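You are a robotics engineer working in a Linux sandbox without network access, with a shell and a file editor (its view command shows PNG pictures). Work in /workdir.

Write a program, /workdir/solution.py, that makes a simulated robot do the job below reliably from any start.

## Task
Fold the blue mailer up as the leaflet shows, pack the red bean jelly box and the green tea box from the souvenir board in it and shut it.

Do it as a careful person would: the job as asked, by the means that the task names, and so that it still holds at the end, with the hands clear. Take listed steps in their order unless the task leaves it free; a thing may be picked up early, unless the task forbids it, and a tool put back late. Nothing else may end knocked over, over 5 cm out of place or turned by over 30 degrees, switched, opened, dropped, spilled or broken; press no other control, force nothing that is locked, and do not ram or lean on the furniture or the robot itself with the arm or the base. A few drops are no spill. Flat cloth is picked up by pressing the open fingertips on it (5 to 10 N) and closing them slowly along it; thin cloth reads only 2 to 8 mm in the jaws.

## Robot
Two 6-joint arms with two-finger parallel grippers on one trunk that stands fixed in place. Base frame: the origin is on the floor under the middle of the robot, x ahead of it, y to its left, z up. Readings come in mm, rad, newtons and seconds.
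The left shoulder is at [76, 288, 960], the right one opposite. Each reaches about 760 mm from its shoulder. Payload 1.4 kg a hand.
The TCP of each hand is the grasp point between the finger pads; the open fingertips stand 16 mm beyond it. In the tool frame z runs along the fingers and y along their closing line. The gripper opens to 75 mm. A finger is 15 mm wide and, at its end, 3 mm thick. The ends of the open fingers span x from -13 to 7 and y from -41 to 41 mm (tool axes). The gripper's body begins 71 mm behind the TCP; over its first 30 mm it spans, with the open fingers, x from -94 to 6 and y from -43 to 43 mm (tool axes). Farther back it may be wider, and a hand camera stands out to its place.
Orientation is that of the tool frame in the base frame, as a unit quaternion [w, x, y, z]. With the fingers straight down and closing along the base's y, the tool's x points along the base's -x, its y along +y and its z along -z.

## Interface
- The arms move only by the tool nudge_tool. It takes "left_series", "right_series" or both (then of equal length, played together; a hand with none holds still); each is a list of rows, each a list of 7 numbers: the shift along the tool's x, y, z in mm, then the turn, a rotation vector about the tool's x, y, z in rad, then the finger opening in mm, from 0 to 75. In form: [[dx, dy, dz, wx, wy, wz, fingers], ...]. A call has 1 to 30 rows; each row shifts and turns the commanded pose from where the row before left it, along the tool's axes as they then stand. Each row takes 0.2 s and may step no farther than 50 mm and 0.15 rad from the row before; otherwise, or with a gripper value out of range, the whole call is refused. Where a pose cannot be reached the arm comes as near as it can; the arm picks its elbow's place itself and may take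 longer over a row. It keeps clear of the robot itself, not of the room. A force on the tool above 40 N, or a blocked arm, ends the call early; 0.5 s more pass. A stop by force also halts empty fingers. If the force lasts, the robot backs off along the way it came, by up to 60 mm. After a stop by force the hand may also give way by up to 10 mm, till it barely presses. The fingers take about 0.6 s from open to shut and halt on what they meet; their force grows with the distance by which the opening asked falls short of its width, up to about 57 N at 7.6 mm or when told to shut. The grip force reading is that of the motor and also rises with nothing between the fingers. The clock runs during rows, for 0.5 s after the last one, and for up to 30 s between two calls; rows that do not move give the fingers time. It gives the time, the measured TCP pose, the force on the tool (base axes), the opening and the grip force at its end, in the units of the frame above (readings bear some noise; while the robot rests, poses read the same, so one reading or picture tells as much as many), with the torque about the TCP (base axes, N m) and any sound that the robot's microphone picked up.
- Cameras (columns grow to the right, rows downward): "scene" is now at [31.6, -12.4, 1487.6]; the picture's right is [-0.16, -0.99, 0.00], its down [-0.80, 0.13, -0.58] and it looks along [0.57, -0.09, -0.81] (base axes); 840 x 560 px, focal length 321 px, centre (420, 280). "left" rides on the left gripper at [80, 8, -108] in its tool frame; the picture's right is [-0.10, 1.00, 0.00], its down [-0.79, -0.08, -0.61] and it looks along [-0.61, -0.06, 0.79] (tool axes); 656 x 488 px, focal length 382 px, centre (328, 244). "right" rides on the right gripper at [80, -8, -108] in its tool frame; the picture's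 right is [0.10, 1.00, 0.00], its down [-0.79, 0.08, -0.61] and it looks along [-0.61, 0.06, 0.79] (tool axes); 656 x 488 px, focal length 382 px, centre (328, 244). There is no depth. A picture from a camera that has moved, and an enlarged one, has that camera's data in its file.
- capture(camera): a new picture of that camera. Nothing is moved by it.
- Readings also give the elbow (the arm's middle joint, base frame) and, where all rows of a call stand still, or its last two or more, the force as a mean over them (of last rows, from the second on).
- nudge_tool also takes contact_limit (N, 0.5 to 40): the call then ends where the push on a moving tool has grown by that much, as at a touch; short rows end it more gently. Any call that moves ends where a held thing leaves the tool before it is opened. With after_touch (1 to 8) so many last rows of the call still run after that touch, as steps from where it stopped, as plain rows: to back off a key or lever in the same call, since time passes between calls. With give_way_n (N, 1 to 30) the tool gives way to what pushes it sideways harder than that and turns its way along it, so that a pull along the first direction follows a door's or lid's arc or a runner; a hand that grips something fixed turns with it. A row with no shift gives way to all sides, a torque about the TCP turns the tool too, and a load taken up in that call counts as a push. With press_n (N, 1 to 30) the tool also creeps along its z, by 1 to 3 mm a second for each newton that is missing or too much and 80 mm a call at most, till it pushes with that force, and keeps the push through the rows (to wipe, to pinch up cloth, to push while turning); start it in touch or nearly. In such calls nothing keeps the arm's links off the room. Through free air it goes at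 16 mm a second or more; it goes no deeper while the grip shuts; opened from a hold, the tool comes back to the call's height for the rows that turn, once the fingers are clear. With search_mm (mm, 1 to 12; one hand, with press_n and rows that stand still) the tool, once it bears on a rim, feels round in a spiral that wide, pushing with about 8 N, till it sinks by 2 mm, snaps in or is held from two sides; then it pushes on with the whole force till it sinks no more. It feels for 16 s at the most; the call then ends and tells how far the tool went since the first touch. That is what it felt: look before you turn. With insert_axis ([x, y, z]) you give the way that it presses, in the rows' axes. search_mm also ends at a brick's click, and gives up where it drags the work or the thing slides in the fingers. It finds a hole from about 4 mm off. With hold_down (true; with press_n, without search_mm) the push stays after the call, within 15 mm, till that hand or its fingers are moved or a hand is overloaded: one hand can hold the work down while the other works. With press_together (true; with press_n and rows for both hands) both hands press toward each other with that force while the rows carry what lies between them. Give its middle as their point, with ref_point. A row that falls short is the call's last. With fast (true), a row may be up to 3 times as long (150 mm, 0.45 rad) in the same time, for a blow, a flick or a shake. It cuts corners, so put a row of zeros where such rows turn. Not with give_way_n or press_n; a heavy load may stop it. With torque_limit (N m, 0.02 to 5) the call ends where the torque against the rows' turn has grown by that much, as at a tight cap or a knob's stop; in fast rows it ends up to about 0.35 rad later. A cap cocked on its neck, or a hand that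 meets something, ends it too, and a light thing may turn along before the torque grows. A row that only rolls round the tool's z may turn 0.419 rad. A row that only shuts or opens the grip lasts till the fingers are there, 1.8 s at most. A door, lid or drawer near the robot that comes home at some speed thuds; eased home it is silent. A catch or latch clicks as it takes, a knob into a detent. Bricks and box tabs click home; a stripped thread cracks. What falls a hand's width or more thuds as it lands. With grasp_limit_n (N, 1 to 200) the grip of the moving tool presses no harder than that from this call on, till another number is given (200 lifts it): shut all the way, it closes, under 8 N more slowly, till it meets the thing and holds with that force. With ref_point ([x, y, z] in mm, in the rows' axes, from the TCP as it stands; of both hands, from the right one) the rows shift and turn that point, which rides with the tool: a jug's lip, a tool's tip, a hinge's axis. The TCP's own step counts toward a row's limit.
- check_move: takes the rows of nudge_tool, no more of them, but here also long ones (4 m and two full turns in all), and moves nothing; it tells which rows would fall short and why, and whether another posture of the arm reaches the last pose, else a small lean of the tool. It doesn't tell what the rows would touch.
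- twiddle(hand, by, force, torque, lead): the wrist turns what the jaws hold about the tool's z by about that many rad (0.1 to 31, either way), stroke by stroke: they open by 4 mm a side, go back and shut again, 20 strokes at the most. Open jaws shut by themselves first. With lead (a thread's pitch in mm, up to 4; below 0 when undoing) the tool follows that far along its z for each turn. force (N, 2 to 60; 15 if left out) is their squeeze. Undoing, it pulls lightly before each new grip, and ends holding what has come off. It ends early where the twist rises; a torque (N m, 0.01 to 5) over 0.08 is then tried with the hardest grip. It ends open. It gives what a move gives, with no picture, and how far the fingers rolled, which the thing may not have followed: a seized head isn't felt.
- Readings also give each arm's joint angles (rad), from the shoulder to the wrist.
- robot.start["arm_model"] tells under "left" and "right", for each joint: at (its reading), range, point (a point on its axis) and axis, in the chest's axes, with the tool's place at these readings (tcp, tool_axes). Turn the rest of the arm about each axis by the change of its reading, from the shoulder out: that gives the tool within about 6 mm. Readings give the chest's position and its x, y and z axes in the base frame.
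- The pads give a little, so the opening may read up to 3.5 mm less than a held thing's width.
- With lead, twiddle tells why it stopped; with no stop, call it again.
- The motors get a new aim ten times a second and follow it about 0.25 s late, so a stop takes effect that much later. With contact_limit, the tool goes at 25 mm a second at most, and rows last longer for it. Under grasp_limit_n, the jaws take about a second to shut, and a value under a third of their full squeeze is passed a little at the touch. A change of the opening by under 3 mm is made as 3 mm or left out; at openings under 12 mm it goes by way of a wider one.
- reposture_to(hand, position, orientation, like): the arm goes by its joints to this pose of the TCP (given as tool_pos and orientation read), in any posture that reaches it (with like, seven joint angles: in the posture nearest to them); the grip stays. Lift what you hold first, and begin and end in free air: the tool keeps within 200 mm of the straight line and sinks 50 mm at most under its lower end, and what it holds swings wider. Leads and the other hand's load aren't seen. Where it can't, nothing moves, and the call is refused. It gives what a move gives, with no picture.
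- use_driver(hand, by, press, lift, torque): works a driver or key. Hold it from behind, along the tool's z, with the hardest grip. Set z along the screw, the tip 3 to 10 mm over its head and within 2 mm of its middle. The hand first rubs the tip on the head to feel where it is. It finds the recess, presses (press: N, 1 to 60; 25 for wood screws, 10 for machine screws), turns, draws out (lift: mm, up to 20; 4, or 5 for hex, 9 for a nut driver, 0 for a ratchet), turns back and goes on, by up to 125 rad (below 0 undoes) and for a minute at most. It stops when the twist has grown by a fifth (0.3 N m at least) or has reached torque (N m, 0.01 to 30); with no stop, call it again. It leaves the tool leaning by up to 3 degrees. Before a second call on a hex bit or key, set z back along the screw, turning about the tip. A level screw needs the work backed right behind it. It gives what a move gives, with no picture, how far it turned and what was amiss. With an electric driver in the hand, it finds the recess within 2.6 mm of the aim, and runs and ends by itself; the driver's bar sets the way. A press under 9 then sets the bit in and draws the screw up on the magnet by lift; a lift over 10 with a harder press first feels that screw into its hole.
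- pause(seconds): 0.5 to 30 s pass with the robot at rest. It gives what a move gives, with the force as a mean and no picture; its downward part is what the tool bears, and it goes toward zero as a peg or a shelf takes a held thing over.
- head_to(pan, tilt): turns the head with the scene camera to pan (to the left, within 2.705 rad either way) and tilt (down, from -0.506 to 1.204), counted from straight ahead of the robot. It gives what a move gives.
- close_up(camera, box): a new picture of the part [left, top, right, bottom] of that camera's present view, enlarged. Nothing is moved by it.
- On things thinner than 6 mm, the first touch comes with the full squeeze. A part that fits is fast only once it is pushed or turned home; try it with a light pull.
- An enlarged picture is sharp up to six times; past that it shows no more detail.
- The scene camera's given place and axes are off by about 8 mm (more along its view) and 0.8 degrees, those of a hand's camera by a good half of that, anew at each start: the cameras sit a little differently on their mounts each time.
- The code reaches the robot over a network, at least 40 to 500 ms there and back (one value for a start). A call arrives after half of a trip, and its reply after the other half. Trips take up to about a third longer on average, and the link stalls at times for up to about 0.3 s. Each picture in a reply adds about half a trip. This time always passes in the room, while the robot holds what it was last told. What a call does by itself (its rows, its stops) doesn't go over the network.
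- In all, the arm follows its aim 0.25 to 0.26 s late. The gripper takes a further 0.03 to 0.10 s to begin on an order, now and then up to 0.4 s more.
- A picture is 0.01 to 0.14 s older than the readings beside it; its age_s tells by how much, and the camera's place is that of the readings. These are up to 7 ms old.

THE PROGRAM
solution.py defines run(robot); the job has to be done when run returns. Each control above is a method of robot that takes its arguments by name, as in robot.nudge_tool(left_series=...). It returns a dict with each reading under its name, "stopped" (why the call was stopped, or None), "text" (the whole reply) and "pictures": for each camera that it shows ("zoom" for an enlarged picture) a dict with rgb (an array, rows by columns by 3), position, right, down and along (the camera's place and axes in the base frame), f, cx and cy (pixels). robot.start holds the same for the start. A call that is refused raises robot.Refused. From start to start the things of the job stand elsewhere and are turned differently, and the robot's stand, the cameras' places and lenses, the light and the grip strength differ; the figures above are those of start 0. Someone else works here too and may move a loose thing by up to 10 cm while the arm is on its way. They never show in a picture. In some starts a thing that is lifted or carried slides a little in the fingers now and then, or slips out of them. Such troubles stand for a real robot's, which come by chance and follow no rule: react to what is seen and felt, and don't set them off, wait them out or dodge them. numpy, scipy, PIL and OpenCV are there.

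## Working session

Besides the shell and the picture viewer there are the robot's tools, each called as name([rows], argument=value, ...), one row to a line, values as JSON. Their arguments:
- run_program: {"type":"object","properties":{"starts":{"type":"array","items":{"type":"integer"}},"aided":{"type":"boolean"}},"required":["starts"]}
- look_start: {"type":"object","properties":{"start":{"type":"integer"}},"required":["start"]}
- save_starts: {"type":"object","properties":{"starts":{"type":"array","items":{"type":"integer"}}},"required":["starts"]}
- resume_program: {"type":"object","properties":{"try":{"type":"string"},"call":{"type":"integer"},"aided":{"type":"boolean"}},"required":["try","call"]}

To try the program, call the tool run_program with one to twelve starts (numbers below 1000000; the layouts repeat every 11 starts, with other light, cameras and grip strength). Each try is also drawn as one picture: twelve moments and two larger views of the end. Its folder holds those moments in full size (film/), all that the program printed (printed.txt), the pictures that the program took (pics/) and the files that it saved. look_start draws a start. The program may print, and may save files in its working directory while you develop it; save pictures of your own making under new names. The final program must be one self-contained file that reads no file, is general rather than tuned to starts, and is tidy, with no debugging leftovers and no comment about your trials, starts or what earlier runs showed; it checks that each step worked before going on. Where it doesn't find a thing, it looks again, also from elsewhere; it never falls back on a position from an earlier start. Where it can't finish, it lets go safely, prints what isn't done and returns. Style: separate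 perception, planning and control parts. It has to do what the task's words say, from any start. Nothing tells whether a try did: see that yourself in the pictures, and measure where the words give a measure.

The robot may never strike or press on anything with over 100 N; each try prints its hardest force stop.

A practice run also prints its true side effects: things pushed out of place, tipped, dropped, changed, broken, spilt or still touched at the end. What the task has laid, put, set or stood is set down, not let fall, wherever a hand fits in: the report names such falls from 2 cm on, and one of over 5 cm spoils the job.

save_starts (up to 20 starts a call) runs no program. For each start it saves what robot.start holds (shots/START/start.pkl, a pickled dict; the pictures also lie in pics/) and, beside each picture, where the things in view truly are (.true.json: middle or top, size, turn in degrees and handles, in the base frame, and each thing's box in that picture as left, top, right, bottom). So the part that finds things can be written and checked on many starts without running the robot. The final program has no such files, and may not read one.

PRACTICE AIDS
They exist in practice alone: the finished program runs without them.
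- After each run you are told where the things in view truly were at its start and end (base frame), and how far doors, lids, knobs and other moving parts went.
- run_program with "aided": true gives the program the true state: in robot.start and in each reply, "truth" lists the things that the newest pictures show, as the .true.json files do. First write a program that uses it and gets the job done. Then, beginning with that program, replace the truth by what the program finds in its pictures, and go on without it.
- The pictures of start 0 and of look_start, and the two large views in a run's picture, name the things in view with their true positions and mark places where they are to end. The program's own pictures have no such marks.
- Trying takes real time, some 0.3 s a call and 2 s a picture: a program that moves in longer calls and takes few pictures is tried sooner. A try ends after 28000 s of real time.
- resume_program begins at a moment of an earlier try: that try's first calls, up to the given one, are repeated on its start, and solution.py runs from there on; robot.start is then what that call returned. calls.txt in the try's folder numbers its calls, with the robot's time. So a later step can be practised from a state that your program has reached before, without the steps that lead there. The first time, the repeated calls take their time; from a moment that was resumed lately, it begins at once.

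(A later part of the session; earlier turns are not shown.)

run_program(starts=[44,45,46,47,48,49,50,51,52,53,54,62], aided=true)

```text
start 44: the program ran to its end; ended at 1463 s after 765 calls; force stops 1, the hardest at 40 N; side effects: none; picture: runs/086_start44/film.png
truly, at the start (base frame, mm): blue mailer middle [442.0, 122.0, 744.0], turned -74.0 degrees; red bean jelly box middle [491.0, -261.0, 760.0], turned -116.0 degrees; blue mailer inside top [446.0, 123.0, 746.0], turned -74.0 degrees; green tea box middle [579.0, -303.0, 759.0], turned -116.0 degrees; blue mailer front wall middle [357.0, 97.0, 744.0], turned to 0.0 degrees (shut 90.0, open 0.0); blue mailer left front ear middle [326.0, 208.0, 744.0], turned to -0.0 degrees (shut 90.0, open 0.0); blue mailer right front ear middle [390.0, -13.0, 744.0], turned to -0.0 degrees (shut 90.0, open 0.0); blue mailer left outer wall middle [407.0, 243.0, 744.0], turned to -0.0 degrees (shut 90.0, open 0.0); blue mailer right outer wall middle [477.0, 1.0, 744.0], turned to -0.0 degrees (shut 90.0, open 0.0); blue mailer left wall top middle [397.0, 277.0, 744.0], turned to 0.0 degrees (shut 90.0, open 0.0); blue mailer right wall top middle [487.0, -33.0, 744.0], turned to 0.0 degrees (shut 90.0, open 0.0); blue mailer back wall middle [528.0, 147.0, 744.0], turned to -0.0 degrees (shut 90.0, open 0.0); blue mailer left inner wall middle [387.0, 311.0, 744.0], turned to 0.0 degrees (shut 90.0, open 0.0); blue mailer left back ear middle [494.0, 257.0, 744.0], turned to 0.0 degrees (shut 90.0, open 0.0); blue mailer right inner wall middle [497.0, -67.0, 744.0], turned to 0.0 degrees (shut 90.0, open 0.0); blue mailer right back ear middle [558.0, 36.0, 744.0], turned to 0.0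 degrees (shut 90.0, open 0.0)
truly, at the end (base frame, mm): blue mailer middle [441.0, 114.0, 744.0], turned -62.0 degrees; red bean jelly box middle [434.0, 141.0, 757.0], turned -154.0 degrees; blue mailer inside top [445.0, 116.0, 746.0], turned -62.0 degrees; blue mailer left wall top middle [400.0, 194.0, 809.0], turned to 88.0 degrees (shut 90.0, open 0.0); blue mailer left outer wall middle [398.0, 197.0, 777.0], turned to 89.6 degrees (shut 90.0, open 0.0); blue mailer left back ear middle [427.0, 209.0, 775.0], turned to 89.5 degrees (shut 90.0, open 0.0); blue mailer left inner wall middle [401.0, 191.0, 778.0], turned to 91.4 degrees (shut 90.0, open 0.0); blue mailer left front ear middle [371.0, 180.0, 776.0], turned to 89.5 degrees (shut 90.0, open 0.0); blue mailer left lid wing middle [406.0, 185.0, 783.0], turned to 98.1 degrees (shut 90.0, open 0.0); souvenir board middle [537.0, -283.0, 748.0], turned -116.0 degrees; blue mailer lid middle [442.0, 115.0, 807.0], turned to 91.3 degrees (shut 90.0, open 0.0)
truly, parts that move: blue mailer front wall turns from 90 (shut) to 0 (open) degrees: 0 at the start, 0 to 139.6 on the way, 89.3 at the end; blue mailer left front ear turns from 90 (shut) to 0 (open) degrees: -0 at the start, -6.7 to 154.4 on the way, 89.5 at the end; blue mailer right front ear turns from 90 (shut) to 0 (open) degrees: -0 at the start, -6.7 to 152.5 on the way, 89.5 at the end; blue mailer left outer wall turns from 90 (shut) to 0 (open) degrees: -0 at the start, -0.2 to 90.4 on the way, 89.6 at the end; blue mailer right outer wall turns from 90 (shut) to 0 (open) degrees: -0 at the start, -0 to 90.4 on the way, 89.6 at the end; blue mailer left wall top turns from 90 (shut) to 0 (open) degrees: 0 at the start, 0 to 98.5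 on the way, 88 at the end; blue mailer right wall top turns from 90 (shut) to 0 (open) degrees: 0 at the start, -0.3 to 98.7 on the way, 82.2 at the end; blue mailer back wall turns from 90 (shut) to 0 (open) degrees: -0 at the start, -0 to 151.7 on the way, 91.1 at the end
DONE rais-front ~ rais-tuck lift-lid ~ fold-the ~ fold-the ~ fold-bearL fold-bearR fold-fearL fold-fearR rais-L set-back roll-L rais-R roll-R ! roll-R pack-red pack-green fold-wingL fold-wingR bend-tuck ~ tuck-lid shut-lid shut-lid The mailer is folded up, packed and shut. cpu 106 wall 2388

start 45: the program ran to its end; ended at 1097 s after 553 calls; force stops 0; side effects: none; picture: runs/086_start45/film.png
truly, at the start (base frame, mm): blue mailer middle [415.0, 178.0, 748.0], turned -67.0 degrees; red bean jelly box middle [588.0, -74.0, 762.0], turned -170.0 degrees; blue mailer inside top [418.0, 179.0, 749.0], turned -67.0 degrees; green tea box middle [604.0, -161.0, 762.0], turned -170.0 degrees; blue mailer front wall middle [333.0, 143.0, 748.0], turned to 0.0 degrees (shut 90.0, open 0.0); blue mailer left front ear middle [289.0, 249.0, 748.0], turned to -0.0 degrees (shut 90.0, open 0.0); blue mailer right front ear middle [380.0, 37.0, 748.0], turned to -0.0 degrees (shut 90.0, open 0.0); blue mailer left outer wall middle [365.0, 293.0, 748.0], turned to -0.0 degrees (shut 90.0, open 0.0); blue mailer left wall top middle [351.0, 326.0, 748.0], turned to 0.0 degrees (shut 90.0, open 0.0); blue mailer right outer wall middle [465.0, 62.0, 748.0], turned to -0.0 degrees (shut 90.0, open 0.0); blue mailer back wall middle [497.0, 213.0, 748.0], turned to -0.0 degrees (shut 90.0, open 0.0); blue mailer left inner wall middle [337.0, 359.0, 748.0], turned to 0.0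 degrees (shut 90.0, open 0.0); blue mailer right wall top middle [479.0, 29.0, 748.0], turned to 0.0 degrees (shut 90.0, open 0.0); blue mailer left back ear middle [450.0, 318.0, 748.0], turned to 0.0 degrees (shut 90.0, open 0.0); blue mailer right back ear middle [541.0, 107.0, 748.0], turned to 0.0 degrees (shut 90.0, open 0.0); blue mailer right inner wall middle [493.0, -3.0, 748.0], turned to 0.0 degrees (shut 90.0, open 0.0)
truly, at the end (base frame, mm): blue mailer middle [403.0, 100.0, 748.0], turned -87.0 degrees; red bean jelly box middle [588.0, -74.0, 762.0], turned -170.0 degrees; blue mailer inside top [407.0, 100.0, 749.0], turned -87.0 degrees; green tea box middle [604.0, -161.0, 762.0], turned -170.0 degrees; blue mailer left inner wall middle [394.0, 296.0, 748.0], turned to -0.0 degrees (shut 90.0, open 0.0); blue mailer left wall top middle [396.0, 261.0, 748.0], turned to -0.0 degrees (shut 90.0, open 0.0); blue mailer left front ear middle [357.0, 188.0, 785.0], turned to 88.9 degrees (shut 90.0, open 0.0); blue mailer left lid wing middle [486.0, 204.0, 865.0], turned to 38.0 degrees (shut 90.0, open 0.0); blue mailer left outer wall middle [397.0, 225.0, 748.0], turned to 0.1 degrees (shut 90.0, open 0.0); blue mailer left back ear middle [444.0, 194.0, 786.0], turned to 84.5 degrees (shut 90.0, open 0.0); blue mailer front wall middle [337.0, 96.0, 779.0], turned to 72.3 degrees (shut 90.0, open 0.0)
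truly, parts that move: blue mailer front wall turns from 90 (shut) to 0 (open) degrees: 0 at the start, 0 to 138.1 on the way, 72.3 at the end; blue mailer left front ear turns from 90 (shut) to 0 (open) degrees: -0 at the start, -4.6 to 150.2 on the way, 88.9 at the end; blue mailer right front ear turns from 90 (shut) to 0 (open) degrees: -0 at the start, -4.6 to 152.8 on the way, 90.6 at the end; blue mailer left outer wall turns from 90 (shut) to 0 (open) degrees: -0 at the start, -0 to 0.7 on the way, 0.1 at the end; blue mailer left wall top turns from 90 (shut) to 0 (open) degrees: 0 at the start, 0 to 0 on the way, -0 at the end; blue mailer right outer wall turns from 90 (shut) to 0 (open) degrees: -0 at the start, -0.1 to 0.5 on the way, 0 at the end; blue mailer back wall turns from 90 (shut) to 0 (open) degrees: -0 at the start, -0 to 147.6 on the way, 67.4 at the end; blue mailer left inner wall turns from 90 (shut) to 0 (open) degrees: 0 at the start, 0 to 0 on the way, -0 at the end
DONE rais-front rais-front ~ rais-tuck lift-lid fold-the fold-the ~ fold-bearL fold-bearL fold-bearR fold-fearL fold-fearR bend-wingL ~ set-back set-back set-back set-back set-back Gave up (could not set the back wall upright): the mailer is not folded up, the red bean j cpu 94 wall 1671

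start 46: the program ran to its end; ended at 1322 s after 728 calls; force stops 0; side effects: none; picture: runs/086_start46/film.png
truly, at the start (base frame, mm): blue mailer middle [422.0, 282.0, 746.0], turned -55.0 degrees; red bean jelly box middle [566.0, -69.0, 761.0], turned 166.0 degrees; blue mailer inside top [426.0, 284.0, 748.0], turned -55.0 degrees; green tea box middle [542.0, -168.0, 762.0], turned 166.0 degrees; blue mailer front wall middle [350.0, 231.0, 746.0], turned to 0.0 degrees (shut 90.0, open 0.0); blue mailer left front ear middle [284.0, 326.0, 746.0], turned to -0.0 degrees (shut 90.0, open 0.0); blue mailer left outer wall middle [350.0, 385.0, 746.0], turned to -0.0 degrees (shut 90.0, open 0.0); blue mailer left wall top middle [329.0, 414.0, 746.0], turned to 0.0 degrees (shut 90.0, open 0.0); blue mailer right front ear middle [417.0, 138.0, 746.0], turned to -0.0 degrees (shut 90.0, open 0.0); blue mailer left inner wall middle [309.0, 443.0, 746.0], turned to 0.0 degrees (shut 90.0, open 0.0); blue mailer left back ear middle [428.0, 427.0, 746.0], turned to 0.0 degrees (shut 90.0, open 0.0); blue mailer back wall middle [495.0, 333.0, 746.0], turned to -0.0 degrees (shut 90.0, open 0.0); blue mailer right outer wall middle [495.0, 179.0, 746.0], turned to -0.0 degrees (shut 90.0, open 0.0); blue mailer right wall top middle [515.0, 150.0, 746.0], turned to 0.0 degrees (shut 90.0, open 0.0); blue mailer right back ear middle [560.0, 238.0, 746.0], turned to 0.0 degrees (shut 90.0, open 0.0); blue mailer right inner wall middle [536.0, 121.0, 746.0], turned to 0.0 degrees (shut 90.0, open 0.0)
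truly, at the end (base frame, mm): blue mailer middle [405.0, 167.0, 746.0], turned -88.0 degrees; blue mailer inside top [409.0, 167.0, 748.0], turned -88.0 degrees; blue mailer left wall top middle [402.0, 257.0, 812.0], turned to 82.7 degrees (shut 90.0, open 0.0); blue mailer left front ear middle [370.0, 256.0, 778.0], turned to 89.5 degrees (shut 90.0, open 0.0); blue mailer left outer wall middle [402.0, 260.0, 779.0], turned to 89.6 degrees (shut 90.0, open 0.0); blue mailer left inner wall middle [402.0, 253.0, 780.0], turned to 96.6 degrees (shut 90.0, open 0.0); blue mailer left lid wing middle [403.0, 246.0, 785.0], turned to 97.4 degrees (shut 90.0, open 0.0); blue mailer left back ear middle [432.0, 258.0, 777.0], turned to 89.5 degrees (shut 90.0, open 0.0); blue mailer lid middle [405.0, 167.0, 809.0], turned to 91.4 degrees (shut 90.0, open 0.0); blue mailer front wall middle [348.0, 165.0, 779.0], turned to 89.4 degrees (shut 90.0, open 0.0); blue mailer tuck flap middle [351.0, 165.0, 778.0], turned to 88.2 degrees (shut 90.0, open 0.0); blue mailer back wall middle [461.0, 169.0, 779.0], turned to 91.0 degrees (shut 90.0, open 0.0)
truly, parts that move: blue mailer front wall turns from 90 (shut) to 0 (open) degrees: 0 at the start, 0 to 139.5 on the way, 89.4 at the end; blue mailer left front ear turns from 90 (shut) to 0 (open) degrees: -0 at the start, -6.7 to 152.5 on the way, 89.5 at the end; blue mailer left outer wall turns from 90 (shut) to 0 (open) degrees: -0 at the start, -0 to 90.4 on the way, 89.6 at the end; blue mailer left wall top turns from 90 (shut) to 0 (open) degrees: 0 at the start, 0 to 98.5 on the way, 82.7 at the end; blue mailer right front ear turns from 90 (shut) to 0 (open) degrees: -0 at the start, -6.7 to 151.4 on the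 way, 89.5 at the end; blue mailer left inner wall turns from 90 (shut) to 0 (open) degrees: 0 at the start, 0 to 107.2 on the way, 96.6 at the end; blue mailer left back ear turns from 90 (shut) to 0 (open) degrees: 0 at the start, -44.6 to 144.6 on the way, 89.5 at the end; blue mailer back wall turns from 90 (shut) to 0 (open) degrees: -0 at the start, -0.2 to 152.3 on the way, 91 at the end
DONE rais-front rais-front ~ rais-tuck lift-lid fold-the fold-the ~ fold-bearL fold-bearR fold-fearL fold-fearR rais-L set-back roll-L rais-R roll-R pack-red pack-green fold-wingL fold-wingR bend-tuck tuck-lid shut-lid The mailer is folded up, packed and shut. cpu 97 wall 2131

start 47: the program ran to its end; ended at 1426 s after 761 calls; force stops 0; side effects: none; picture: runs/086_start47/film.png
truly, at the start (base frame, mm): blue mailer middle [460.0, 40.0, 743.0], turned -128.0 degrees; red bean jelly box middle [440.0, -352.0, 758.0], turned -147.0 degrees; blue mailer inside top [463.0, 37.0, 744.0], turned -128.0 degrees; green tea box middle [492.0, -430.0, 757.0], turned -147.0 degrees; blue mailer left front ear middle [462.0, 184.0, 743.0], turned to -0.0 degrees (shut 90.0, open 0.0); souvenir board middle [467.0, -393.0, 746.0], turned -147.0 degrees; blue mailer front wall middle [390.0, 94.0, 743.0], turned to 0.0 degrees (shut 90.0, open 0.0); blue mailer left inner wall middle [582.0, 195.0, 743.0], turned to 0.0 degrees (shut 90.0, open 0.0); blue mailer left wall top middle [560.0, 167.0, 743.0], turned to 0.0 degrees (shut 90.0, open 0.0); blue mailer left outer wall middle [538.0, 139.0, 743.0], turned to -0.0 degrees (shut 90.0, open 0.0)
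truly, at the end (base frame, mm): blue mailer middle [446.0, 89.0, 743.0], turned -63.0 degrees; blue mailer inside top [450.0, 90.0, 744.0], turned -63.0 degrees; souvenir board middle [467.0, -393.0, 746.0], turned -147.0 degrees; blue mailer left wall top middle [405.0, 169.0, 808.0], turned to 87.3 degrees (shut 90.0, open 0.0); blue mailer left outer wall middle [403.0, 172.0, 775.0], turned to 89.6 degrees (shut 90.0, open 0.0); blue mailer left back ear middle [432.0, 183.0, 773.0], turned to 89.5 degrees (shut 90.0, open 0.0); blue mailer left inner wall middle [407.0, 165.0, 776.0], turned to 92.0 degrees (shut 90.0, open 0.0); blue mailer left front ear middle [377.0, 154.0, 774.0], turned to 89.5 degrees (shut 90.0, open 0.0); blue mailer left lid wing middle [412.0, 158.0, 782.0], turned to 100.9 degrees (shut 90.0, open 0.0)
truly, parts that move: blue mailer left front ear turns from 90 (shut) to 0 (open) degrees: -0 at the start, -8.2 to 153.4 on the way, 89.5 at the end; blue mailer front wall turns from 90 (shut) to 0 (open) degrees: 0 at the start, 0 to 140.4 on the way, 89.4 at the end; blue mailer left inner wall turns from 90 (shut) to 0 (open) degrees: 0 at the start, 0 to 103 on the way, 92 at the end; blue mailer left wall top turns from 90 (shut) to 0 (open) degrees: 0 at the start, 0 to 98 on the way, 87.3 at the end; blue mailer left outer wall turns from 90 (shut) to 0 (open) degrees: -0 at the start, -0.1 to 90.4 on the way, 89.6 at the end; blue mailer left back ear turns from 90 (shut) to 0 (open) degrees: 0 at the start, -41.4 to 138.1 on the way, 89.5 at the end; blue mailer right front ear turns from 90 (shut) to 0 (open) degrees: -0 at the start, -8.2 to 152.4 on the way, 89.5 at the end; blue mailer back wall turns from 90 (shut) to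 0 (open) degrees: -0 at the start, -0 to 151.4 on the way, 91 at the end
DONE rais-front ~ rais-tuck ~ lift-lid fold-the ~ fold-the ~ fold-bearL fold-bearR fold-fearL fold-fearR rais-L set-back roll-L rais-R roll-R pack-red pack-green fold-wingL fold-wingR bend-tuck ~ tuck-lid shut-lid The mailer is folded up, packed and shut. cpu 115 wall 2305

start 48: the program ran to its end; ended at 1308 s after 672 calls; force stops 0; side effects: none; picture: runs/086_start48/film.png
truly, at the start (base frame, mm): blue mailer middle [455.0, -51.0, 736.0], turned -117.0 degrees; red bean jelly box middle [440.0, -319.0, 751.0], turned -151.0 degrees; blue mailer inside top [458.0, -53.0, 738.0], turned -117.0 degrees; green tea box middle [486.0, -404.0, 750.0], turned -151.0 degrees; blue mailer left front ear middle [429.0, 91.0, 736.0], turned to -0.0 degrees (shut 90.0, open 0.0); blue mailer left inner wall middle [545.0, 124.0, 736.0], turned to 0.0 degrees (shut 90.0, open 0.0); souvenir board middle [464.0, -364.0, 740.0], turned -151.0 degrees; blue mailer left wall top middle [529.0, 93.0, 736.0], turned to 0.0 degrees (shut 90.0, open 0.0); blue mailer left outer wall middle [512.0, 61.0, 736.0], turned to -0.0 degrees (shut 90.0, open 0.0); blue mailer right inner wall middle [365.0, -226.0, 736.0], turned to 0.0 degrees (shut 90.0, open 0.0)
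truly, at the end (base frame, mm): blue mailer middle [429.0, 88.0, 736.0], turned -90.0 degrees; blue mailer inside top [433.0, 88.0, 738.0], turned -90.0 degrees; souvenir board middle [466.0, -366.0, 740.0], turned -151.0 degrees; blue mailer left wall top middle [430.0, 178.0, 802.0], turned to 83.2 degrees (shut 90.0, open 0.0); blue mailer left front ear middle [398.0, 178.0, 767.0], turned to 89.5 degrees (shut 90.0, open 0.0); blue mailer left outer wall middle [430.0, 181.0, 769.0], turned to 89.6 degrees (shut 90.0, open 0.0); blue mailer left inner wall middle [430.0, 174.0, 770.0], turned to 96.1 degrees (shut 90.0, open 0.0); blue mailer left lid wing middle [431.0, 166.0, 775.0], turned to 98.4 degrees (shut 90.0, open 0.0); blue mailer left back ear middle [461.0, 178.0, 767.0], turned to 89.5 degrees (shut 90.0, open 0.0)
truly, parts that move: blue mailer left front ear turns from 90 (shut) to 0 (open) degrees: -0 at the start, -12.8 to 155.5 on the way, 89.5 at the end; blue mailer left inner wall turns from 90 (shut) to 0 (open) degrees: 0 at the start, 0 to 108.4 on the way, 96.1 at the end; blue mailer left wall top turns from 90 (shut) to 0 (open) degrees: 0 at the start, 0 to 98.1 on the way, 83.2 at the end; blue mailer left outer wall turns from 90 (shut) to 0 (open) degrees: -0 at the start, -0 to 90.4 on the way, 89.6 at the end; blue mailer right inner wall turns from 90 (shut) to 0 (open) degrees: 0 at the start, 0 to 107.9 on the way, 89.2 at the end; blue mailer right wall top turns from 90 (shut) to 0 (open) degrees: 0 at the start, -0.3 to 95.5 on the way, 90.2 at the end; blue mailer right outer wall turns from 90 (shut) to 0 (open) degrees: -0 at the start, -0.1 to 90.4 on the way, 89.6 at the end; blue mailer right back ear turns from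 90 (shut) to 0 (open) degrees: 0 at the start, -38.3 to 149.1 on the way, 89.5 at the end
DONE rais-front ~ rais-tuck ~ lift-lid fold-the fold-the ~ fold-bearL fold-bearR fold-fearL fold-fearR rais-L set-back roll-L rais-R roll-R pack-red pack-green fold-wingL fold-wingR bend-tuck tuck-lid shut-lid The mailer is folded up, packed and shut. cpu 107 wall 2143

start 49: the program ran to its end; ended at 1295 s after 707 calls; force stops 0; side effects: none; picture: runs/086_start49/film.png
truly, at the start (base frame, mm): blue mailer middle [441.0, 222.0, 742.0], turned -67.0 degrees; red bean jelly box middle [571.0, -101.0, 756.0], turned -116.0 degrees; blue mailer inside top [444.0, 224.0, 744.0], turned -67.0 degrees; green tea box middle [663.0, -146.0, 756.0], turned -116.0 degrees; blue mailer left inner wall middle [362.0, 403.0, 742.0], turned to 0.0 degrees (shut 90.0, open 0.0); blue mailer left wall top middle [376.0, 371.0, 742.0], turned to 0.0 degrees (shut 90.0, open 0.0); blue mailer left front ear middle [315.0, 293.0, 742.0], turned to -0.0 degrees (shut 90.0, open 0.0); blue mailer left outer wall middle [391.0, 338.0, 742.0], turned to -0.0 degrees (shut 90.0, open 0.0); blue mailer left back ear middle [475.0, 363.0, 742.0], turned to 0.0 degrees (shut 90.0, open 0.0); blue mailer front wall middle [359.0, 187.0, 742.0], turned to 0.0 degrees (shut 90.0, open 0.0); blue mailer left lid wing middle [561.0, 390.0, 742.0], turned to 0.0 degrees (shut 90.0, open 0.0)
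truly, at the end (base frame, mm): blue mailer middle [408.0, 147.0, 742.0], turned -88.0 degrees; blue mailer inside top [412.0, 148.0, 744.0], turned -88.0 degrees; blue mailer left wall top middle [404.0, 238.0, 807.0], turned to 91.8 degrees (shut 90.0, open 0.0); blue mailer left front ear middle [373.0, 236.0, 774.0], turned to 89.5 degrees (shut 90.0, open 0.0); blue mailer left outer wall middle [404.0, 241.0, 775.0], turned to 89.6 degrees (shut 90.0, open 0.0); blue mailer left inner wall middle [405.0, 234.0, 775.0], turned to 87.5 degrees (shut 90.0, open 0.0); blue mailer left lid wing middle [406.0, 226.0, 781.0], turned to 98.0 degrees (shut 90.0, open 0.0); blue mailer left back ear middle [435.0, 239.0, 773.0], turned to 89.5 degrees (shut 90.0, open 0.0); blue mailer lid middle [408.0, 148.0, 805.0], turned to 91.4 degrees (shut 90.0, open 0.0); blue mailer front wall middle [351.0, 145.0, 774.0], turned to 89.3 degrees (shut 90.0, open 0.0); blue mailer tuck flap middle [354.0, 145.0, 773.0], turned to 88.2 degrees (shut 90.0, open 0.0); blue mailer back wall middle [464.0, 150.0, 775.0], turned to 91.0 degrees (shut 90.0, open 0.0)
truly, parts that move: blue mailer left inner wall turns from 90 (shut) to 0 (open) degrees: 0 at the start, -0.1 to 102.5 on the way, 87.5 at the end; blue mailer left wall top turns from 90 (shut) to 0 (open) degrees: 0 at the start, -0.2 to 98.8 on the way, 91.8 at the end; blue mailer left front ear turns from 90 (shut) to 0 (open) degrees: -0 at the start, -8.2 to 148.3 on the way, 89.5 at the end; blue mailer left outer wall turns from 90 (shut) to 0 (open) degrees: -0 at the start, -0 to 90.4 on the way, 89.6 at the end; blue mailer left back ear turns from 90 (shut) to 0 (open) degrees: 0 at the start, -27.8 to 144.7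 on the way, 89.5 at the end; blue mailer front wall turns from 90 (shut) to 0 (open) degrees: 0 at the start, 0 to 140.4 on the way, 89.3 at the end; blue mailer left lid wing turns from 90 (shut) to 0 (open) degrees: 0 at the start, 0 to 165.2 on the way, 98 at the end; blue mailer back wall turns from 90 (shut) to 0 (open) degrees: -0 at the start, -0 to 147.8 on the way, 91 at the end
DONE rais-front ~ rais-tuck ~ lift-lid fold-the fold-the ~ fold-bearL fold-bearR fold-fearL fold-fearR rais-L set-back roll-L rais-R roll-R pack-red pack-green fold-wingL fold-wingR bend-tuck tuck-lid shut-lid The mailer is folded up, packed and shut. cpu 104 wall 2121

start 50: the program ran to its end; ended at 1683 s after 934 calls; force stops 1, the hardest at 73 N; side effects: none; picture: runs/086_start50/film.png
truly, at the start (base frame, mm): blue mailer middle [471.0, 229.0, 750.0], turned 52.0 degrees; red bean jelly box middle [443.0, -77.0, 765.0], turned -144.0 degrees; blue mailer inside top [468.0, 231.0, 751.0], turned 52.0 degrees; green tea box middle [496.0, -149.0, 764.0], turned -144.0 degrees; blue mailer tuck flap middle [267.0, 390.0, 750.0], turned to -0.0 degrees (shut 90.0, open 0.0); blue mailer right lid wing middle [398.0, 421.0, 750.0], turned to 0.0 degrees (shut 90.0, open 0.0); blue mailer lid middle [332.0, 338.0, 750.0], turned to -0.0 degrees (shut 90.0, open 0.0); blue mailer left lid wing middle [267.0, 255.0, 750.0], turned to 0.0 degrees (shut 90.0, open 0.0); blue mailer back wall middle [401.0, 284.0, 750.0], turned to -0.0 degrees (shut 90.0, open 0.0); blue mailer right back ear middle [473.0, 373.0, 750.0], turned to 0.0 degrees (shut 90.0, open 0.0); souvenir board middle [471.0, -115.0, 754.0], turned -144.0 degrees; blue mailer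 left back ear middle [331.0, 192.0, 750.0], turned to 0.0 degrees (shut 90.0, open 0.0); blue mailer right outer wall middle [549.0, 328.0, 750.0], turned to -0.0 degrees (shut 90.0, open 0.0)
truly, at the end (base frame, mm): blue mailer middle [405.0, 116.0, 750.0], turned -62.0 degrees; blue mailer left wall top middle [364.0, 196.0, 815.0], turned to 82.9 degrees (shut 90.0, open 0.0); blue mailer left outer wall middle [362.0, 199.0, 783.0], turned to 89.6 degrees (shut 90.0, open 0.0); blue mailer left inner wall middle [365.0, 193.0, 784.0], turned to 96.4 degrees (shut 90.0, open 0.0); blue mailer left lid wing middle [369.0, 185.0, 792.0], turned to 99.4 degrees (shut 90.0, open 0.0); blue mailer left front ear middle [335.0, 181.0, 781.0], turned to 89.5 degrees (shut 90.0, open 0.0); blue mailer lid middle [406.0, 116.0, 816.0], turned to 88.2 degrees (shut 90.0, open 0.0); blue mailer back wall middle [455.0, 142.0, 783.0], turned to 90.9 degrees (shut 90.0, open 0.0); blue mailer tuck flap middle [358.0, 91.0, 788.0], turned to 91.4 degrees (shut 90.0, open 0.0); blue mailer front wall middle [355.0, 90.0, 782.0], turned to 89.3 degrees (shut 90.0, open 0.0)
truly, parts that move: blue mailer tuck flap turns from 90 (shut) to 0 (open) degrees: -0 at the start, -11.6 to 113.3 on the way, 91.4 at the end; blue mailer right lid wing turns from 90 (shut) to 0 (open) degrees: 0 at the start, -0.7 to 165 on the way, 98 at the end; blue mailer lid turns from 90 (shut) to 0 (open) degrees: -0 at the start, -38.3 to 88.5 on the way, 88.2 at the end; blue mailer left lid wing turns from 90 (shut) to 0 (open) degrees: 0 at the start, 0 to 167.1 on the way, 99.4 at the end; blue mailer back wall turns from 90 (shut) to 0 (open) degrees: -0 at the start, -0.1 to 148.3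 on the way, 90.9 at the end; blue mailer right back ear turns from 90 (shut) to 0 (open) degrees: 0 at the start, -28 to 145.6 on the way, 89.5 at the end; blue mailer left back ear turns from 90 (shut) to 0 (open) degrees: 0 at the start, -28 to 149.4 on the way, 89.5 at the end; blue mailer right outer wall turns from 90 (shut) to 0 (open) degrees: -0 at the start, -0.1 to 90.4 on the way, 89.6 at the end
DONE rais-front rais-tuck ~ ~ lift-lid ! lift-lid fold-the ~ fold-the ~ ~ fold-bearL fold-bearR fold-bearR fold-fearL fold-fearR rais-L set-back roll-L rais-R roll-R pack-red ~ pack-green fold-wingL fold-wingR bend-tuck tuck-lid bend-tuck bend-tuck ! bend-tuck bend-tuck ! Gave up (could not bend the tuck flap): the lid is not shut. cpu 144 wall 2689

start 51: the program ran to its end; ended at 1536 s after 843 calls; force stops 1, the hardest at 40 N; side effects: none; picture: runs/086_start51/film.png
truly, at the start (base frame, mm): blue mailer middle [492.0, 360.0, 741.0], turned -77.0 degrees; red bean jelly box middle [403.0, -84.0, 757.0], turned -112.0 degrees; blue mailer inside top [496.0, 360.0, 743.0], turned -77.0 degrees; green tea box middle [490.0, -119.0, 756.0], turned -112.0 degrees; blue mailer front wall middle [405.0, 339.0, 741.0], turned to 0.0 degrees (shut 90.0, open 0.0); blue mailer right front ear middle [433.0, 227.0, 741.0], turned to -0.0 degrees (shut 90.0, open 0.0); blue mailer left front ear middle [380.0, 451.0, 741.0], turned to -0.0 degrees (shut 90.0, open 0.0); blue mailer right outer wall middle [521.0, 237.0, 741.0], turned to -0.0 degrees (shut 90.0, open 0.0); blue mailer right wall top middle [529.0, 202.0, 741.0], turned to 0.0 degrees (shut 90.0, open 0.0); blue mailer right inner wall middle [537.0, 168.0, 741.0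], turned to 0.0 degrees (shut 90.0, open 0.0); blue mailer left outer wall middle [462.0, 482.0, 741.0], turned to -0.0 degrees (shut 90.0, open 0.0); blue mailer left wall top middle [454.0, 517.0, 741.0], turned to 0.0 degrees (shut 90.0, open 0.0); blue mailer back wall middle [578.0, 380.0, 741.0], turned to -0.0 degrees (shut 90.0, open 0.0); blue mailer right back ear middle [604.0, 268.0, 741.0], turned to 0.0 degrees (shut 90.0, open 0.0); blue mailer left inner wall middle [446.0, 551.0, 741.0], turned to 0.0 degrees (shut 90.0, open 0.0); blue mailer left back ear middle [550.0, 492.0, 741.0], turned to 0.0 degrees (shut 90.0, open 0.0)
truly, at the end (base frame, mm): blue mailer middle [417.0, 136.0, 741.0], turned -63.0 degrees; green tea box middle [407.0, 165.0, 753.0], turned 32.0 degrees; blue mailer left wall top middle [376.0, 216.0, 807.0], turned to 82.1 degrees (shut 90.0, open 0.0); blue mailer left outer wall middle [374.0, 219.0, 774.0], turned to 89.6 degrees (shut 90.0, open 0.0); blue mailer left inner wall middle [378.0, 212.0, 775.0], turned to 97.2 degrees (shut 90.0, open 0.0); blue mailer left lid wing middle [381.0, 209.0, 780.0], turned to 89.1 degrees (shut 90.0, open 0.0); blue mailer left front ear middle [348.0, 201.0, 773.0], turned to 89.5 degrees (shut 90.0, open 0.0); blue mailer lid middle [418.0, 136.0, 804.0], turned to 91.5 degrees (shut 90.0, open 0.0); blue mailer back wall middle [467.0, 161.0, 774.0], turned to 91.0 degrees (shut 90.0, open 0.0); blue mailer tuck flap middle [369.0, 111.0, 773.0], turned to 88.1 degrees (shut 90.0, open 0.0); blue mailer front wall middle [367.0, 110.0, 774.0], turned to 89.4 degrees (shut 90.0, open 0.0)
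truly, parts that move: blue mailer front wall turns from 90 (shut) to 0 (open) degrees: 0 at the start, -0.2 to 135.3 on the way, 89.4 at the end; blue mailer right front ear turns from 90 (shut) to 0 (open) degrees: -0 at the start, -1.3 to 150.5 on the way, 89.5 at the end; blue mailer left front ear turns from 90 (shut) to 0 (open) degrees: -0 at the start, -0.8 to 150.7 on the way, 89.5 at the end; blue mailer right outer wall turns from 90 (shut) to 0 (open) degrees: -0 at the start, -0 to 90.4 on the way, 89.6 at the end; blue mailer right wall top turns from 90 (shut) to 0 (open) degrees: 0 at the start, -0.3 to 98.6 on the way, 82.2 at the end; blue mailer right inner wall turns from 90 (shut) to 0 (open) degrees: 0 at the start, 0 to 109.4 on the way, 97.1 at the end; blue mailer left outer wall turns from 90 (shut) to 0 (open) degrees: -0 at the start, -8.4 to 90.4 on the way, 89.6 at the end; blue mailer left wall top turns from 90 (shut) to 0 (open) degrees: 0 at the start, 0 to 98 on the way, 82.1 at the end
DONE rais-fearL ~ rais-front ! rais-front rais-tuck rais-front ~ lift-lid fold-the fold-the ~ fold-bearL ~ fold-bearR fold-fearL fold-fearR rais-L set-back roll-L rais-R roll-R pack-red ! pack-red pack-green fold-wingL fold-wingR bend-tuck ~ tuck-lid shut-lid The mailer is folded up, packed and shut. cpu 126 wall 2475

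start 52: the program ran to its end; ended at 1724 s after 866 calls; force stops 0; side effects: none; picture: runs/086_start52/film.png
truly, at the start (base frame, mm): blue mailer middle [451.0, 256.0, 744.0], turned -89.0 degrees; red bean jelly box middle [445.0, -147.0, 759.0], turned -98.0 degrees; blue mailer inside top [455.0, 256.0, 746.0], turned -89.0 degrees; green tea box middle [542.0, -160.0, 758.0], turned -98.0 degrees; blue mailer left front ear middle [361.0, 369.0, 744.0], turned to -0.0 degrees (shut 90.0, open 0.0); blue mailer left inner wall middle [448.0, 453.0, 744.0], turned to 0.0 degrees (shut 90.0, open 0.0); blue mailer left wall top middle [448.0, 418.0, 744.0], turned to 0.0 degrees (shut 90.0, open 0.0); blue mailer left outer wall middle [449.0, 382.0, 744.0], turned to -0.0 degrees (shut 90.0, open 0.0); blue mailer front wall middle [362.0, 254.0, 744.0], turned to 0.0 degrees (shut 90.0, open 0.0); souvenir board middle [496.0, -153.0, 748.0], turned -98.0 degrees; blue mailer left back ear middle [537.0, 372.0, 744.0], turned to 0.0 degrees (shut 90.0, open 0.0)
truly, at the end (base frame, mm): blue mailer middle [444.0, 149.0, 744.0], turned -67.0 degrees; red bean jelly box middle [439.0, 177.0, 756.0], turned 24.0 degrees; green tea box middle [460.0, 124.0, 755.0], turned -157.0 degrees; blue mailer left wall top middle [410.0, 232.0, 809.0], turned to 91.5 degrees (shut 90.0, open 0.0); blue mailer left outer wall middle [408.0, 235.0, 777.0], turned to 89.6 degrees (shut 90.0, open 0.0); blue mailer left front ear middle [380.0, 220.0, 776.0], turned to 89.5 degrees (shut 90.0, open 0.0); blue mailer left inner wall middle [411.0, 229.0, 777.0], turned to 87.9 degrees (shut 90.0, open 0.0); blue mailer left lid wing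 middle [415.0, 222.0, 783.0], turned to 98.1 degrees (shut 90.0, open 0.0); blue mailer lid middle [445.0, 149.0, 807.0], turned to 91.3 degrees (shut 90.0, open 0.0); blue mailer front wall middle [392.0, 127.0, 776.0], turned to 89.2 degrees (shut 90.0, open 0.0); blue mailer tuck flap middle [395.0, 128.0, 775.0], turned to 88.3 degrees (shut 90.0, open 0.0); blue mailer back wall middle [496.0, 170.0, 777.0], turned to 91.1 degrees (shut 90.0, open 0.0)
truly, parts that move: blue mailer left front ear turns from 90 (shut) to 0 (open) degrees: -0 at the start, -8.5 to 154.4 on the way, 89.5 at the end; blue mailer left inner wall turns from 90 (shut) to 0 (open) degrees: 0 at the start, -0.1 to 109.5 on the way, 87.9 at the end; blue mailer left wall top turns from 90 (shut) to 0 (open) degrees: 0 at the start, -0.1 to 97.9 on the way, 91.5 at the end; blue mailer left outer wall turns from 90 (shut) to 0 (open) degrees: -0 at the start, -6 to 90.4 on the way, 89.6 at the end; blue mailer front wall turns from 90 (shut) to 0 (open) degrees: 0 at the start, -0.4 to 140 on the way, 89.2 at the end; blue mailer left back ear turns from 90 (shut) to 0 (open) degrees: 0 at the start, -35.3 to 141.2 on the way, 89.5 at the end; blue mailer back wall turns from 90 (shut) to 0 (open) degrees: -0 at the start, -0 to 149.9 on the way, 91.1 at the end; blue mailer right front ear turns from 90 (shut) to 0 (open) degrees: -0 at the start, -7.3 to 152.4 on the way, 89.5 at the end
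DONE rais-fearL ~ rais-front rais-tuck lift-lid ~ fold-the ~ fold-the fold-bearL ~ ~ fold-bearR ! fold-bearR fold-fearL fold-fearR rais-L set-back ~ set-back roll-L rais-R roll-R pack-red ! pack-red ~ pack-green fold-wingL fold-wingR bend-tuck tuck-lid shut-lid The mailer is folded up, packed and shut. cpu 128 wall 2668

start 53: the program ran to its end; ended at 1839 s after 838 calls; force stops 0; side effects: none; picture: runs/086_start53/film.png
truly, at the start (base frame, mm): blue mailer middle [380.0, 290.0, 748.0], turned -90.0 degrees; red bean jelly box middle [583.0, -46.0, 763.0], turned 47.0 degrees; blue mailer inside top [384.0, 290.0, 749.0], turned -90.0 degrees; green tea box middle [511.0, 20.0, 763.0], turned 47.0 degrees; blue mailer left inner wall middle [381.0, 487.0, 748.0], turned to 0.0 degrees (shut 90.0, open 0.0); blue mailer left front ear middle [293.0, 405.0, 748.0], turned to -0.0 degrees (shut 90.0, open 0.0); blue mailer left wall top middle [381.0, 452.0, 748.0], turned to 0.0 degrees (shut 90.0, open 0.0); blue mailer left outer wall middle [380.0, 416.0, 748.0], turned to -0.0 degrees (shut 90.0, open 0.0); blue mailer left back ear middle [468.0, 404.0, 748.0], turned to 0.0 degrees (shut 90.0, open 0.0); blue mailer front wall middle [291.0, 290.0, 748.0], turned to 0.0 degrees (shut 90.0, open 0.0); blue mailer left lid wing middle [557.0, 395.0, 748.0], turned to 0.0 degrees (shut 90.0, open 0.0); blue mailer back wall middle [469.0, 289.0, 748.0], turned to -0.0 degrees (shut 90.0, open 0.0)
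truly, at the end (base frame, mm): blue mailer middle [395.0, 185.0, 748.0], turned -64.0 degrees; blue mailer inside top [399.0, 187.0, 749.0], turned -64.0 degrees; blue mailer left wall top middle [355.0, 266.0, 813.0], turned to 84.5 degrees (shut 90.0, open 0.0); blue mailer left outer wall middle [354.0, 269.0, 781.0], turned to 89.6 degrees (shut 90.0, open 0.0); blue mailer left back ear middle [383.0, 280.0, 779.0], turned to 89.5 degrees (shut 90.0, open 0.0); blue mailer left inner wall middle [357.0, 263.0, 782.0], turned to 94.8 degrees (shut 90.0, open 0.0); blue mailer left lid wing middle [362.0, 256.0, 787.0], turned to 98.2 degrees (shut 90.0, open 0.0); blue mailer left front ear middle [327.0, 252.0, 779.0], turned to 89.5 degrees (shut 90.0, open 0.0); blue mailer lid middle [395.0, 185.0, 811.0], turned to 91.3 degrees (shut 90.0, open 0.0); blue mailer back wall middle [445.0, 210.0, 781.0], turned to 91.1 degrees (shut 90.0, open 0.0); blue mailer tuck flap middle [347.0, 161.0, 779.0], turned to 88.3 degrees (shut 90.0, open 0.0); blue mailer front wall middle [344.0, 160.0, 780.0], turned to 89.3 degrees (shut 90.0, open 0.0); blue mailer right wall top middle [435.0, 104.0, 813.0], turned to 90.5 degrees (shut 90.0, open 0.0); blue mailer right lid wing middle [431.0, 114.0, 787.0], turned to 96.5 degrees (shut 90.0, open 0.0); blue mailer right inner wall middle [433.0, 107.0, 781.0], turned to 88.9 degrees (shut 90.0, open 0.0); blue mailer right back ear middle [462.0, 118.0, 779.0], turned to 89.5 degrees (shut 90.0, open 0.0)
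truly, parts that move: blue mailer left inner wall turns from 90 (shut) to 0 (open) degrees: 0 at the start, 0 to 107.3 on the way, 94.8 at the end; blue mailer left front ear turns from 90 (shut) to 0 (open) degrees: -0 at the start, -3.8 to 154.1 on the way, 89.5 at the end; blue mailer left wall top turns from 90 (shut) to 0 (open) degrees: 0 at the start, -0.2 to 98.3 on the way, 84.5 at the end; blue mailer left outer wall turns from 90 (shut) to 0 (open) degrees: -0 at the start, -0 to 90.4 on the way, 89.6 at the end; blue mailer left back ear turns from 90 (shut) to 0 (open) degrees: 0 at the start, -31.6 to 149.6 on the way, 89.5 at the end; blue mailer front wall turns from 90 (shut) to 0 (open) degrees: 0 at the start, 0 to 137.5 on the way, 89.3 at the end; blue mailer left lid wing turns from 90 (shut) to 0 (open) degrees: 0 at the start, 0 to 164.7 on the way, 98.2 at the end; blue mailer back wall turns from 90 (shut) to 0 (open) degrees: -0 at the start, -0.3 to 148.9 on the way, 91.1 at the end
DONE rais-front rais-front ~ rais-front ~ rais-tuck ~ lift-lid fold-the ~ fold-the ~ ~ fold-bearL fold-bearR fold-fearL fold-fearR rais-L set-back roll-L rais-R ~ roll-R ~ pack-red pack-green fold-wingL fold-wingR bend-tuck tuck-lid shut-lid The mailer is folded up, packed and shut. cpu 137 wall 2827

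start 54: the program ran to its end; ended at 1437 s after 778 calls; force stops 0; side effects: none; picture: runs/086_start54/film.png
truly, at the start (base frame, mm): blue mailer middle [426.0, 267.0, 747.0], turned -61.0 degrees; red bean jelly box middle [577.0, -98.0, 762.0], turned 8.0 degrees; blue mailer inside top [430.0, 269.0, 748.0], turned -61.0 degrees; green tea box middle [564.0, -5.0, 761.0], turned 8.0 degrees; blue mailer front wall middle [349.0, 224.0, 747.0], turned to 0.0 degrees (shut 90.0, open 0.0); blue mailer left front ear middle [294.0, 325.0, 747.0], turned to -0.0 degrees (shut 90.0, open 0.0); blue mailer left outer wall middle [365.0, 377.0, 747.0], turned to -0.0 degrees (shut 90.0, open 0.0); blue mailer right front ear middle [406.0, 124.0, 747.0], turned to -0.0 degrees (shut 90.0, open 0.0); blue mailer left wall top middle [347.0, 409.0, 747.0], turned to 0.0 degrees (shut 90.0, open 0.0); blue mailer left inner wall middle [330.0, 439.0, 747.0], turned to 0.0 degrees (shut 90.0, open 0.0); blue mailer right outer wall middle [488.0, 157.0, 747.0], turned to -0.0 degrees (shut 90.0, open 0.0); blue mailer back wall middle [504.0, 311.0, 747.0], turned to -0.0 degrees (shut 90.0, open 0.0); blue mailer left back ear middle [447.0, 411.0, 747.0], turned to 0.0 degrees (shut 90.0, open 0.0); blue mailer right wall top middle [505.0, 126.0, 747.0], turned to 0.0 degrees (shut 90.0, open 0.0); blue mailer right back ear middle [559.0, 210.0, 747.0], turned to 0.0 degrees (shut 90.0, open 0.0); blue mailer right inner wall middle [523.0, 95.0, 747.0], turned to 0.0 degrees (shut 90.0, open 0.0)
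truly, at the end (base frame, mm): blue mailer middle [409.0, 191.0, 747.0], turned -65.0 degrees; green tea box middle [405.0, 225.0, 758.0], turned 26.0 degrees; blue mailer left wall top middle [371.0, 273.0, 812.0], turned to 81.4 degrees (shut 90.0, open 0.0); blue mailer left outer wall middle [369.0, 276.0, 780.0], turned to 89.6 degrees (shut 90.0, open 0.0); blue mailer left inner wall middle [372.0, 269.0, 781.0], turned to 97.9 degrees (shut 90.0, open 0.0); blue mailer left front ear middle [342.0, 259.0, 778.0], turned to 89.5 degrees (shut 90.0, open 0.0); blue mailer left lid wing middle [377.0, 262.0, 786.0], turned to 99.5 degrees (shut 90.0, open 0.0); blue mailer lid middle [409.0, 191.0, 810.0], turned to 91.4 degrees (shut 90.0, open 0.0); blue mailer back wall middle [460.0, 214.0, 780.0], turned to 91.0 degrees (shut 90.0, open 0.0); blue mailer front wall middle [357.0, 167.0, 779.0], turned to 89.3 degrees (shut 90.0, open 0.0); blue mailer tuck flap middle [360.0, 168.0, 778.0], turned to 88.2 degrees (shut 90.0, open 0.0); blue mailer right lid wing middle [443.0, 121.0, 786.0], turned to 99.7 degrees (shut 90.0, open 0.0); blue mailer right wall top middle [447.0, 109.0, 812.0], turned to 89.3 degrees (shut 90.0, open 0.0)
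truly, parts that move: blue mailer front wall turns from 90 (shut) to 0 (open) degrees: 0 at the start, 0 to 139.6 on the way, 89.3 at the end; blue mailer left front ear turns from 90 (shut) to 0 (open) degrees: -0 at the start, -6.7 to 148.8 on the way, 89.5 at the end; blue mailer left outer wall turns from 90 (shut) to 0 (open) degrees: -0 at the start, -0 to 90.4 on the way, 89.6 at the end; blue mailer right front ear turns from 90 (shut) to 0 (open) degrees: -0 at the start, -6.7 to 152.9 on the way, 89.5 at the end; blue mailer left wall top turns from 90 (shut) to 0 (open) degrees: 0 at the start, 0 to 98 on the way, 81.4 at the end; blue mailer left inner wall turns from 90 (shut) to 0 (open) degrees: 0 at the start, 0 to 105.1 on the way, 97.9 at the end; blue mailer right outer wall turns from 90 (shut) to 0 (open) degrees: -0 at the start, -0 to 90.4 on the way, 89.6 at the end; blue mailer back wall turns from 90 (shut) to 0 (open) degrees: -0 at the start, -0 to 148.4 on the way, 91 at the end
DONE rais-front ~ rais-tuck lift-lid ~ fold-the fold-the ~ fold-bearL fold-bearL fold-bearR fold-bearR fold-fearL fold-fearR rais-L set-back roll-L rais-R roll-R pack-red ~ pack-green fold-wingL fold-wingR bend-tuck tuck-lid shut-lid The mailer is folded up, packed and shut. cpu 109 wall 2346

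start 62: the program ran to its end; ended at 1466 s after 755 calls; force stops 0; side effects: none; picture: runs/086_start62/film.png
truly, at the start (base frame, mm): blue mailer middle [492.0, 359.0, 741.0], turned -77.0 degrees; red bean jelly box middle [403.0, -84.0, 757.0], turned -112.0 degrees; blue mailer inside top [496.0, 360.0, 743.0], turned -77.0 degrees; green tea box middle [490.0, -119.0, 756.0], turned -112.0 degrees; blue mailer left front ear middle [380.0, 451.0, 741.0], turned to -0.0 degrees (shut 90.0, open 0.0); blue mailer left inner wall middle [446.0, 551.0, 741.0], turned to 0.0 degrees (shut 90.0, open 0.0); blue mailer left wall top middle [454.0, 517.0, 741.0], turned to 0.0 degrees (shut 90.0, open 0.0); blue mailer left outer wall middle [463.0, 482.0, 741.0], turned to -0.0 degrees (shut 90.0, open 0.0); blue mailer front wall middle [405.0, 339.0, 741.0], turned to 0.0 degrees (shut 90.0, open 0.0); souvenir board middle [449.0, -102.0, 745.0], turned -112.0 degrees; blue mailer left back ear middle [550.0, 492.0, 741.0], turned to 0.0 degrees (shut 90.0, open 0.0)
truly, at the end (base frame, mm): blue mailer middle [414.0, 174.0, 741.0], turned -89.0 degrees; blue mailer left wall top middle [413.0, 264.0, 807.0], turned to 84.5 degrees (shut 90.0, open 0.0); blue mailer left front ear middle [381.0, 263.0, 773.0], turned to 89.5 degrees (shut 90.0, open 0.0); blue mailer left outer wall middle [412.0, 267.0, 774.0], turned to 89.6 degrees (shut 90.0, open 0.0); blue mailer left inner wall middle [413.0, 260.0, 775.0], turned to 94.9 degrees (shut 90.0, open 0.0); blue mailer left lid wing middle [414.0, 253.0, 780.0], turned to 97.2 degrees (shut 90.0, open 0.0); blue mailer left back ear middle [443.0, 264.0, 772.0], turned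 to 89.5 degrees (shut 90.0, open 0.0); blue mailer front wall middle [357.0, 173.0, 774.0], turned to 89.4 degrees (shut 90.0, open 0.0); blue mailer lid middle [414.0, 174.0, 804.0], turned to 91.5 degrees (shut 90.0, open 0.0); blue mailer tuck flap middle [360.0, 173.0, 773.0], turned to 88.1 degrees (shut 90.0, open 0.0); blue mailer back wall middle [470.0, 174.0, 774.0], turned to 91.0 degrees (shut 90.0, open 0.0)
truly, parts that move: blue mailer left front ear turns from 90 (shut) to 0 (open) degrees: -0 at the start, -11.9 to 152.6 on the way, 89.5 at the end; blue mailer left inner wall turns from 90 (shut) to 0 (open) degrees: 0 at the start, 0 to 103 on the way, 94.9 at the end; blue mailer left wall top turns from 90 (shut) to 0 (open) degrees: 0 at the start, 0 to 98.4 on the way, 84.5 at the end; blue mailer left outer wall turns from 90 (shut) to 0 (open) degrees: -0 at the start, -12 to 90.4 on the way, 89.6 at the end; blue mailer front wall turns from 90 (shut) to 0 (open) degrees: 0 at the start, -0.2 to 140.9 on the way, 89.4 at the end; blue mailer left back ear turns from 90 (shut) to 0 (open) degrees: 0 at the start, -34.8 to 145.3 on the way, 89.5 at the end; blue mailer right front ear turns from 90 (shut) to 0 (open) degrees: -0 at the start, -9.4 to 153.3 on the way, 89.5 at the end; blue mailer back wall turns from 90 (shut) to 0 (open) degrees: -0 at the start, -0 to 149.8 on the way, 91 at the end
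DONE rais-fearL ~ rais-front rais-front rais-tuck lift-lid fold-the fold-the ~ fold-bearL ~ fold-bearR fold-fearL fold-fearR rais-L set-back roll-L rais-R ~ roll-R pack-red pack-green fold-wingL fold-wingR bend-tuck tuck-lid shut-lid The mailer is folded up, packed and shut. cpu 106 wall 2332
```

```bash
cd /workdir; awk '/STEP fold up the back/{f=1} f' runs/086_start45/log.txt | grep -v -E "drift|FAIL" | cut -c1-150 | awk '/^  s #/{printf "%s%s%s%s%s ", $3,$4,$5,$6,$7; next} {print}' | head -44
```

```text
STEP fold up the back wall: left 7.1 7.1 #177 t=336
  8 N 144 #191 [54 -4 45] g0/42 F12,14
  10 N 148 #192 [54 -6 42] g0/42 F12,15
  10 N 148 #193 [54 -7 41] g0/42 F12,15
  9 N 148 #194 [54 -8 41] g0/42 F12,15
  7 N 148 #195 [54 -7 42] g0/41 F10,15
  7 N 147 #196 [54 -7 42] g0/42 F9,16
SAW #203 0.92 back=88 bearL=-12 bearR=-13 
STEP fold in the ear bearL: left inf inf #203 t=395
  SLIDE [410. 100.] -89 via [456. 243.] -89
  taken #209 [-60 -66  44] g2/54 F5,5
  there #213 [ -72 -120   44] g2/54 F2,5
SAW #219 0.74 back=73 bearL=-16 tuck=3 wingL=-5 x=410 y=101 yaw=-89 
STEP fold in the ear bearL: left 1.6 1.6 #219 t=429
  UNSETTLED right [-1 -1  0] [-1  2 -1] [1 3 1] [ 0 -3 -4] [-2 -4 -4] trim [-0.3 -0.2 -0.2  0.5  0.4 -0.4] lag [-0.2 -1.  -0.9  0.4  0.1 -0.2] q [ 42.
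[-123834]g0/41F6,19 [-1276810]g0/42F4,18 [-1295415]g0/42F6,18 [-1244423]g0/42F7,18 [-1053027]g0/41F4,17 [-992230]g0/42F3,18 [-882532]g0/42F3,19 [-682932]g0/41F4,18 [-564029]g0/42F8,18 SAW #259 0.74 bearL=19 tuck=6 wingL=58 x=417 y=98 yaw=-95 
STEP fold in the ear bearL: left -0.1 -0.1 #259 t=498
[-1326010]g0/42F6,18 [-1274917]g0/42F9,18 [-1183625]g0/42F6,18 [-1022429]g0/42F6,18 [-842134]g0/42F3,18 [-682533]g0/41F5,17 [-543328]g0/42F3,18 SAW #289 0.74 back=70 bearL=85 wingR=3 
STEP fold in the ear bearR: right 2.7 2.7 #289 t=556
[128863]g0/38F9,17 [129667]g0/39F2,18 [1315313]g0/39F2,17 [1254122]g0/38F8,17 [1163228]g0/39F4,17 [1022631]g0/39F7,18 [852637]g0/38F7,17 [712932]g0/38F2,17 [584030]g0/39F2,17 SAW #322 0.73 bearR=89 
STEP fold in the ear fearL: left -0.3 -0.3 #322 t=621
[-131-758]g0/42F3,19 [-130-5715]g0/42F3,18 [-126-4318]g0/42F6,18 [-118-2525]g0/42F4,17 [-101-2327]g0/41F4,19 [-86-1830]g0/42F3,19 [-68-2328]g0/42F6,18 [-55-3426]g0/41F4,18 SAW #354 0.75 fearL=89 front=75 
STEP fold in the ear fearR: right -0.3 -0.3 #354 t=680
[131-759]g0/39F3,17 [131-5816]g0/39F6,17 [127-4220]g0/38F6,17 [120-3322]g0/38F8,17 [103-2127]g0/38F2,19 [85-1931]g0/39 [69-2333]g0/39 [54-3531]g0/38 SAW #384 0.75 fearR=90 front=65 ERR front-7
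STEP bend back the lid's wingL: left -0.2 -0.2 #384 t=738
[-9652124]g0/41F5,18 [-11095119]g0/41F7,18 [-119114112]g0/41F8,19 [-12712796]g0/42F4,18 [-12713686]g0/42F11,17 [-12614380]g0/42F12,18 SAW #415 0.77 back=46 front=73 tuck=-15 wingL=41 wingR=10 
STEP set the back wall upright: left 17.5 17.5 #415 t=797
  SLIDE [410. 100.] -89 via [414.  99.] -92
  taken #424 [-58 -69  41] g2/54 F7,5
  there #425 [-53 -81  42] g2/54 F3,5
SAW #432 0.79 x=412 y=100 yaw=-89 
STEP set the back wall upright: left 0.8 0.8 #432 t=828
  push #445 [-70  58  96] g0/41 F10,17
  held #446 [-70  58  95] g0/41 F8,16
SAW #454 0.79 back=65 lid=5 tuck=4 wingL=38 wingR=2 
STEP set the back wall upright: left -0.2 -0.2 #454 t=879
  UNSETTLED right [ 0 -2 -2] [0 2 1] [0 4 1] [-2 -2 -3] [-2 -2 -4] trim [-0.3 -0.2 -0.   0.2  0.2 -0.4] lag [-0.5 -0.7 -0.8  0.7  0.4 -0.5] q [ 52.  4
  push #468 [-66  58 100] g0/42 F9,19
  held #469 [-66  58 100] g0/42 F7,20
SAW #476 0.80  
STEP set the back wall upright: left -0.2 -0.2 #476 t=928
  push #492 [-67  58  96] g0/41 F9,16
  held #493 [-67  58  95] g0/42 F8,16
SAW #501 0.80 wingR=5 x=409 
```

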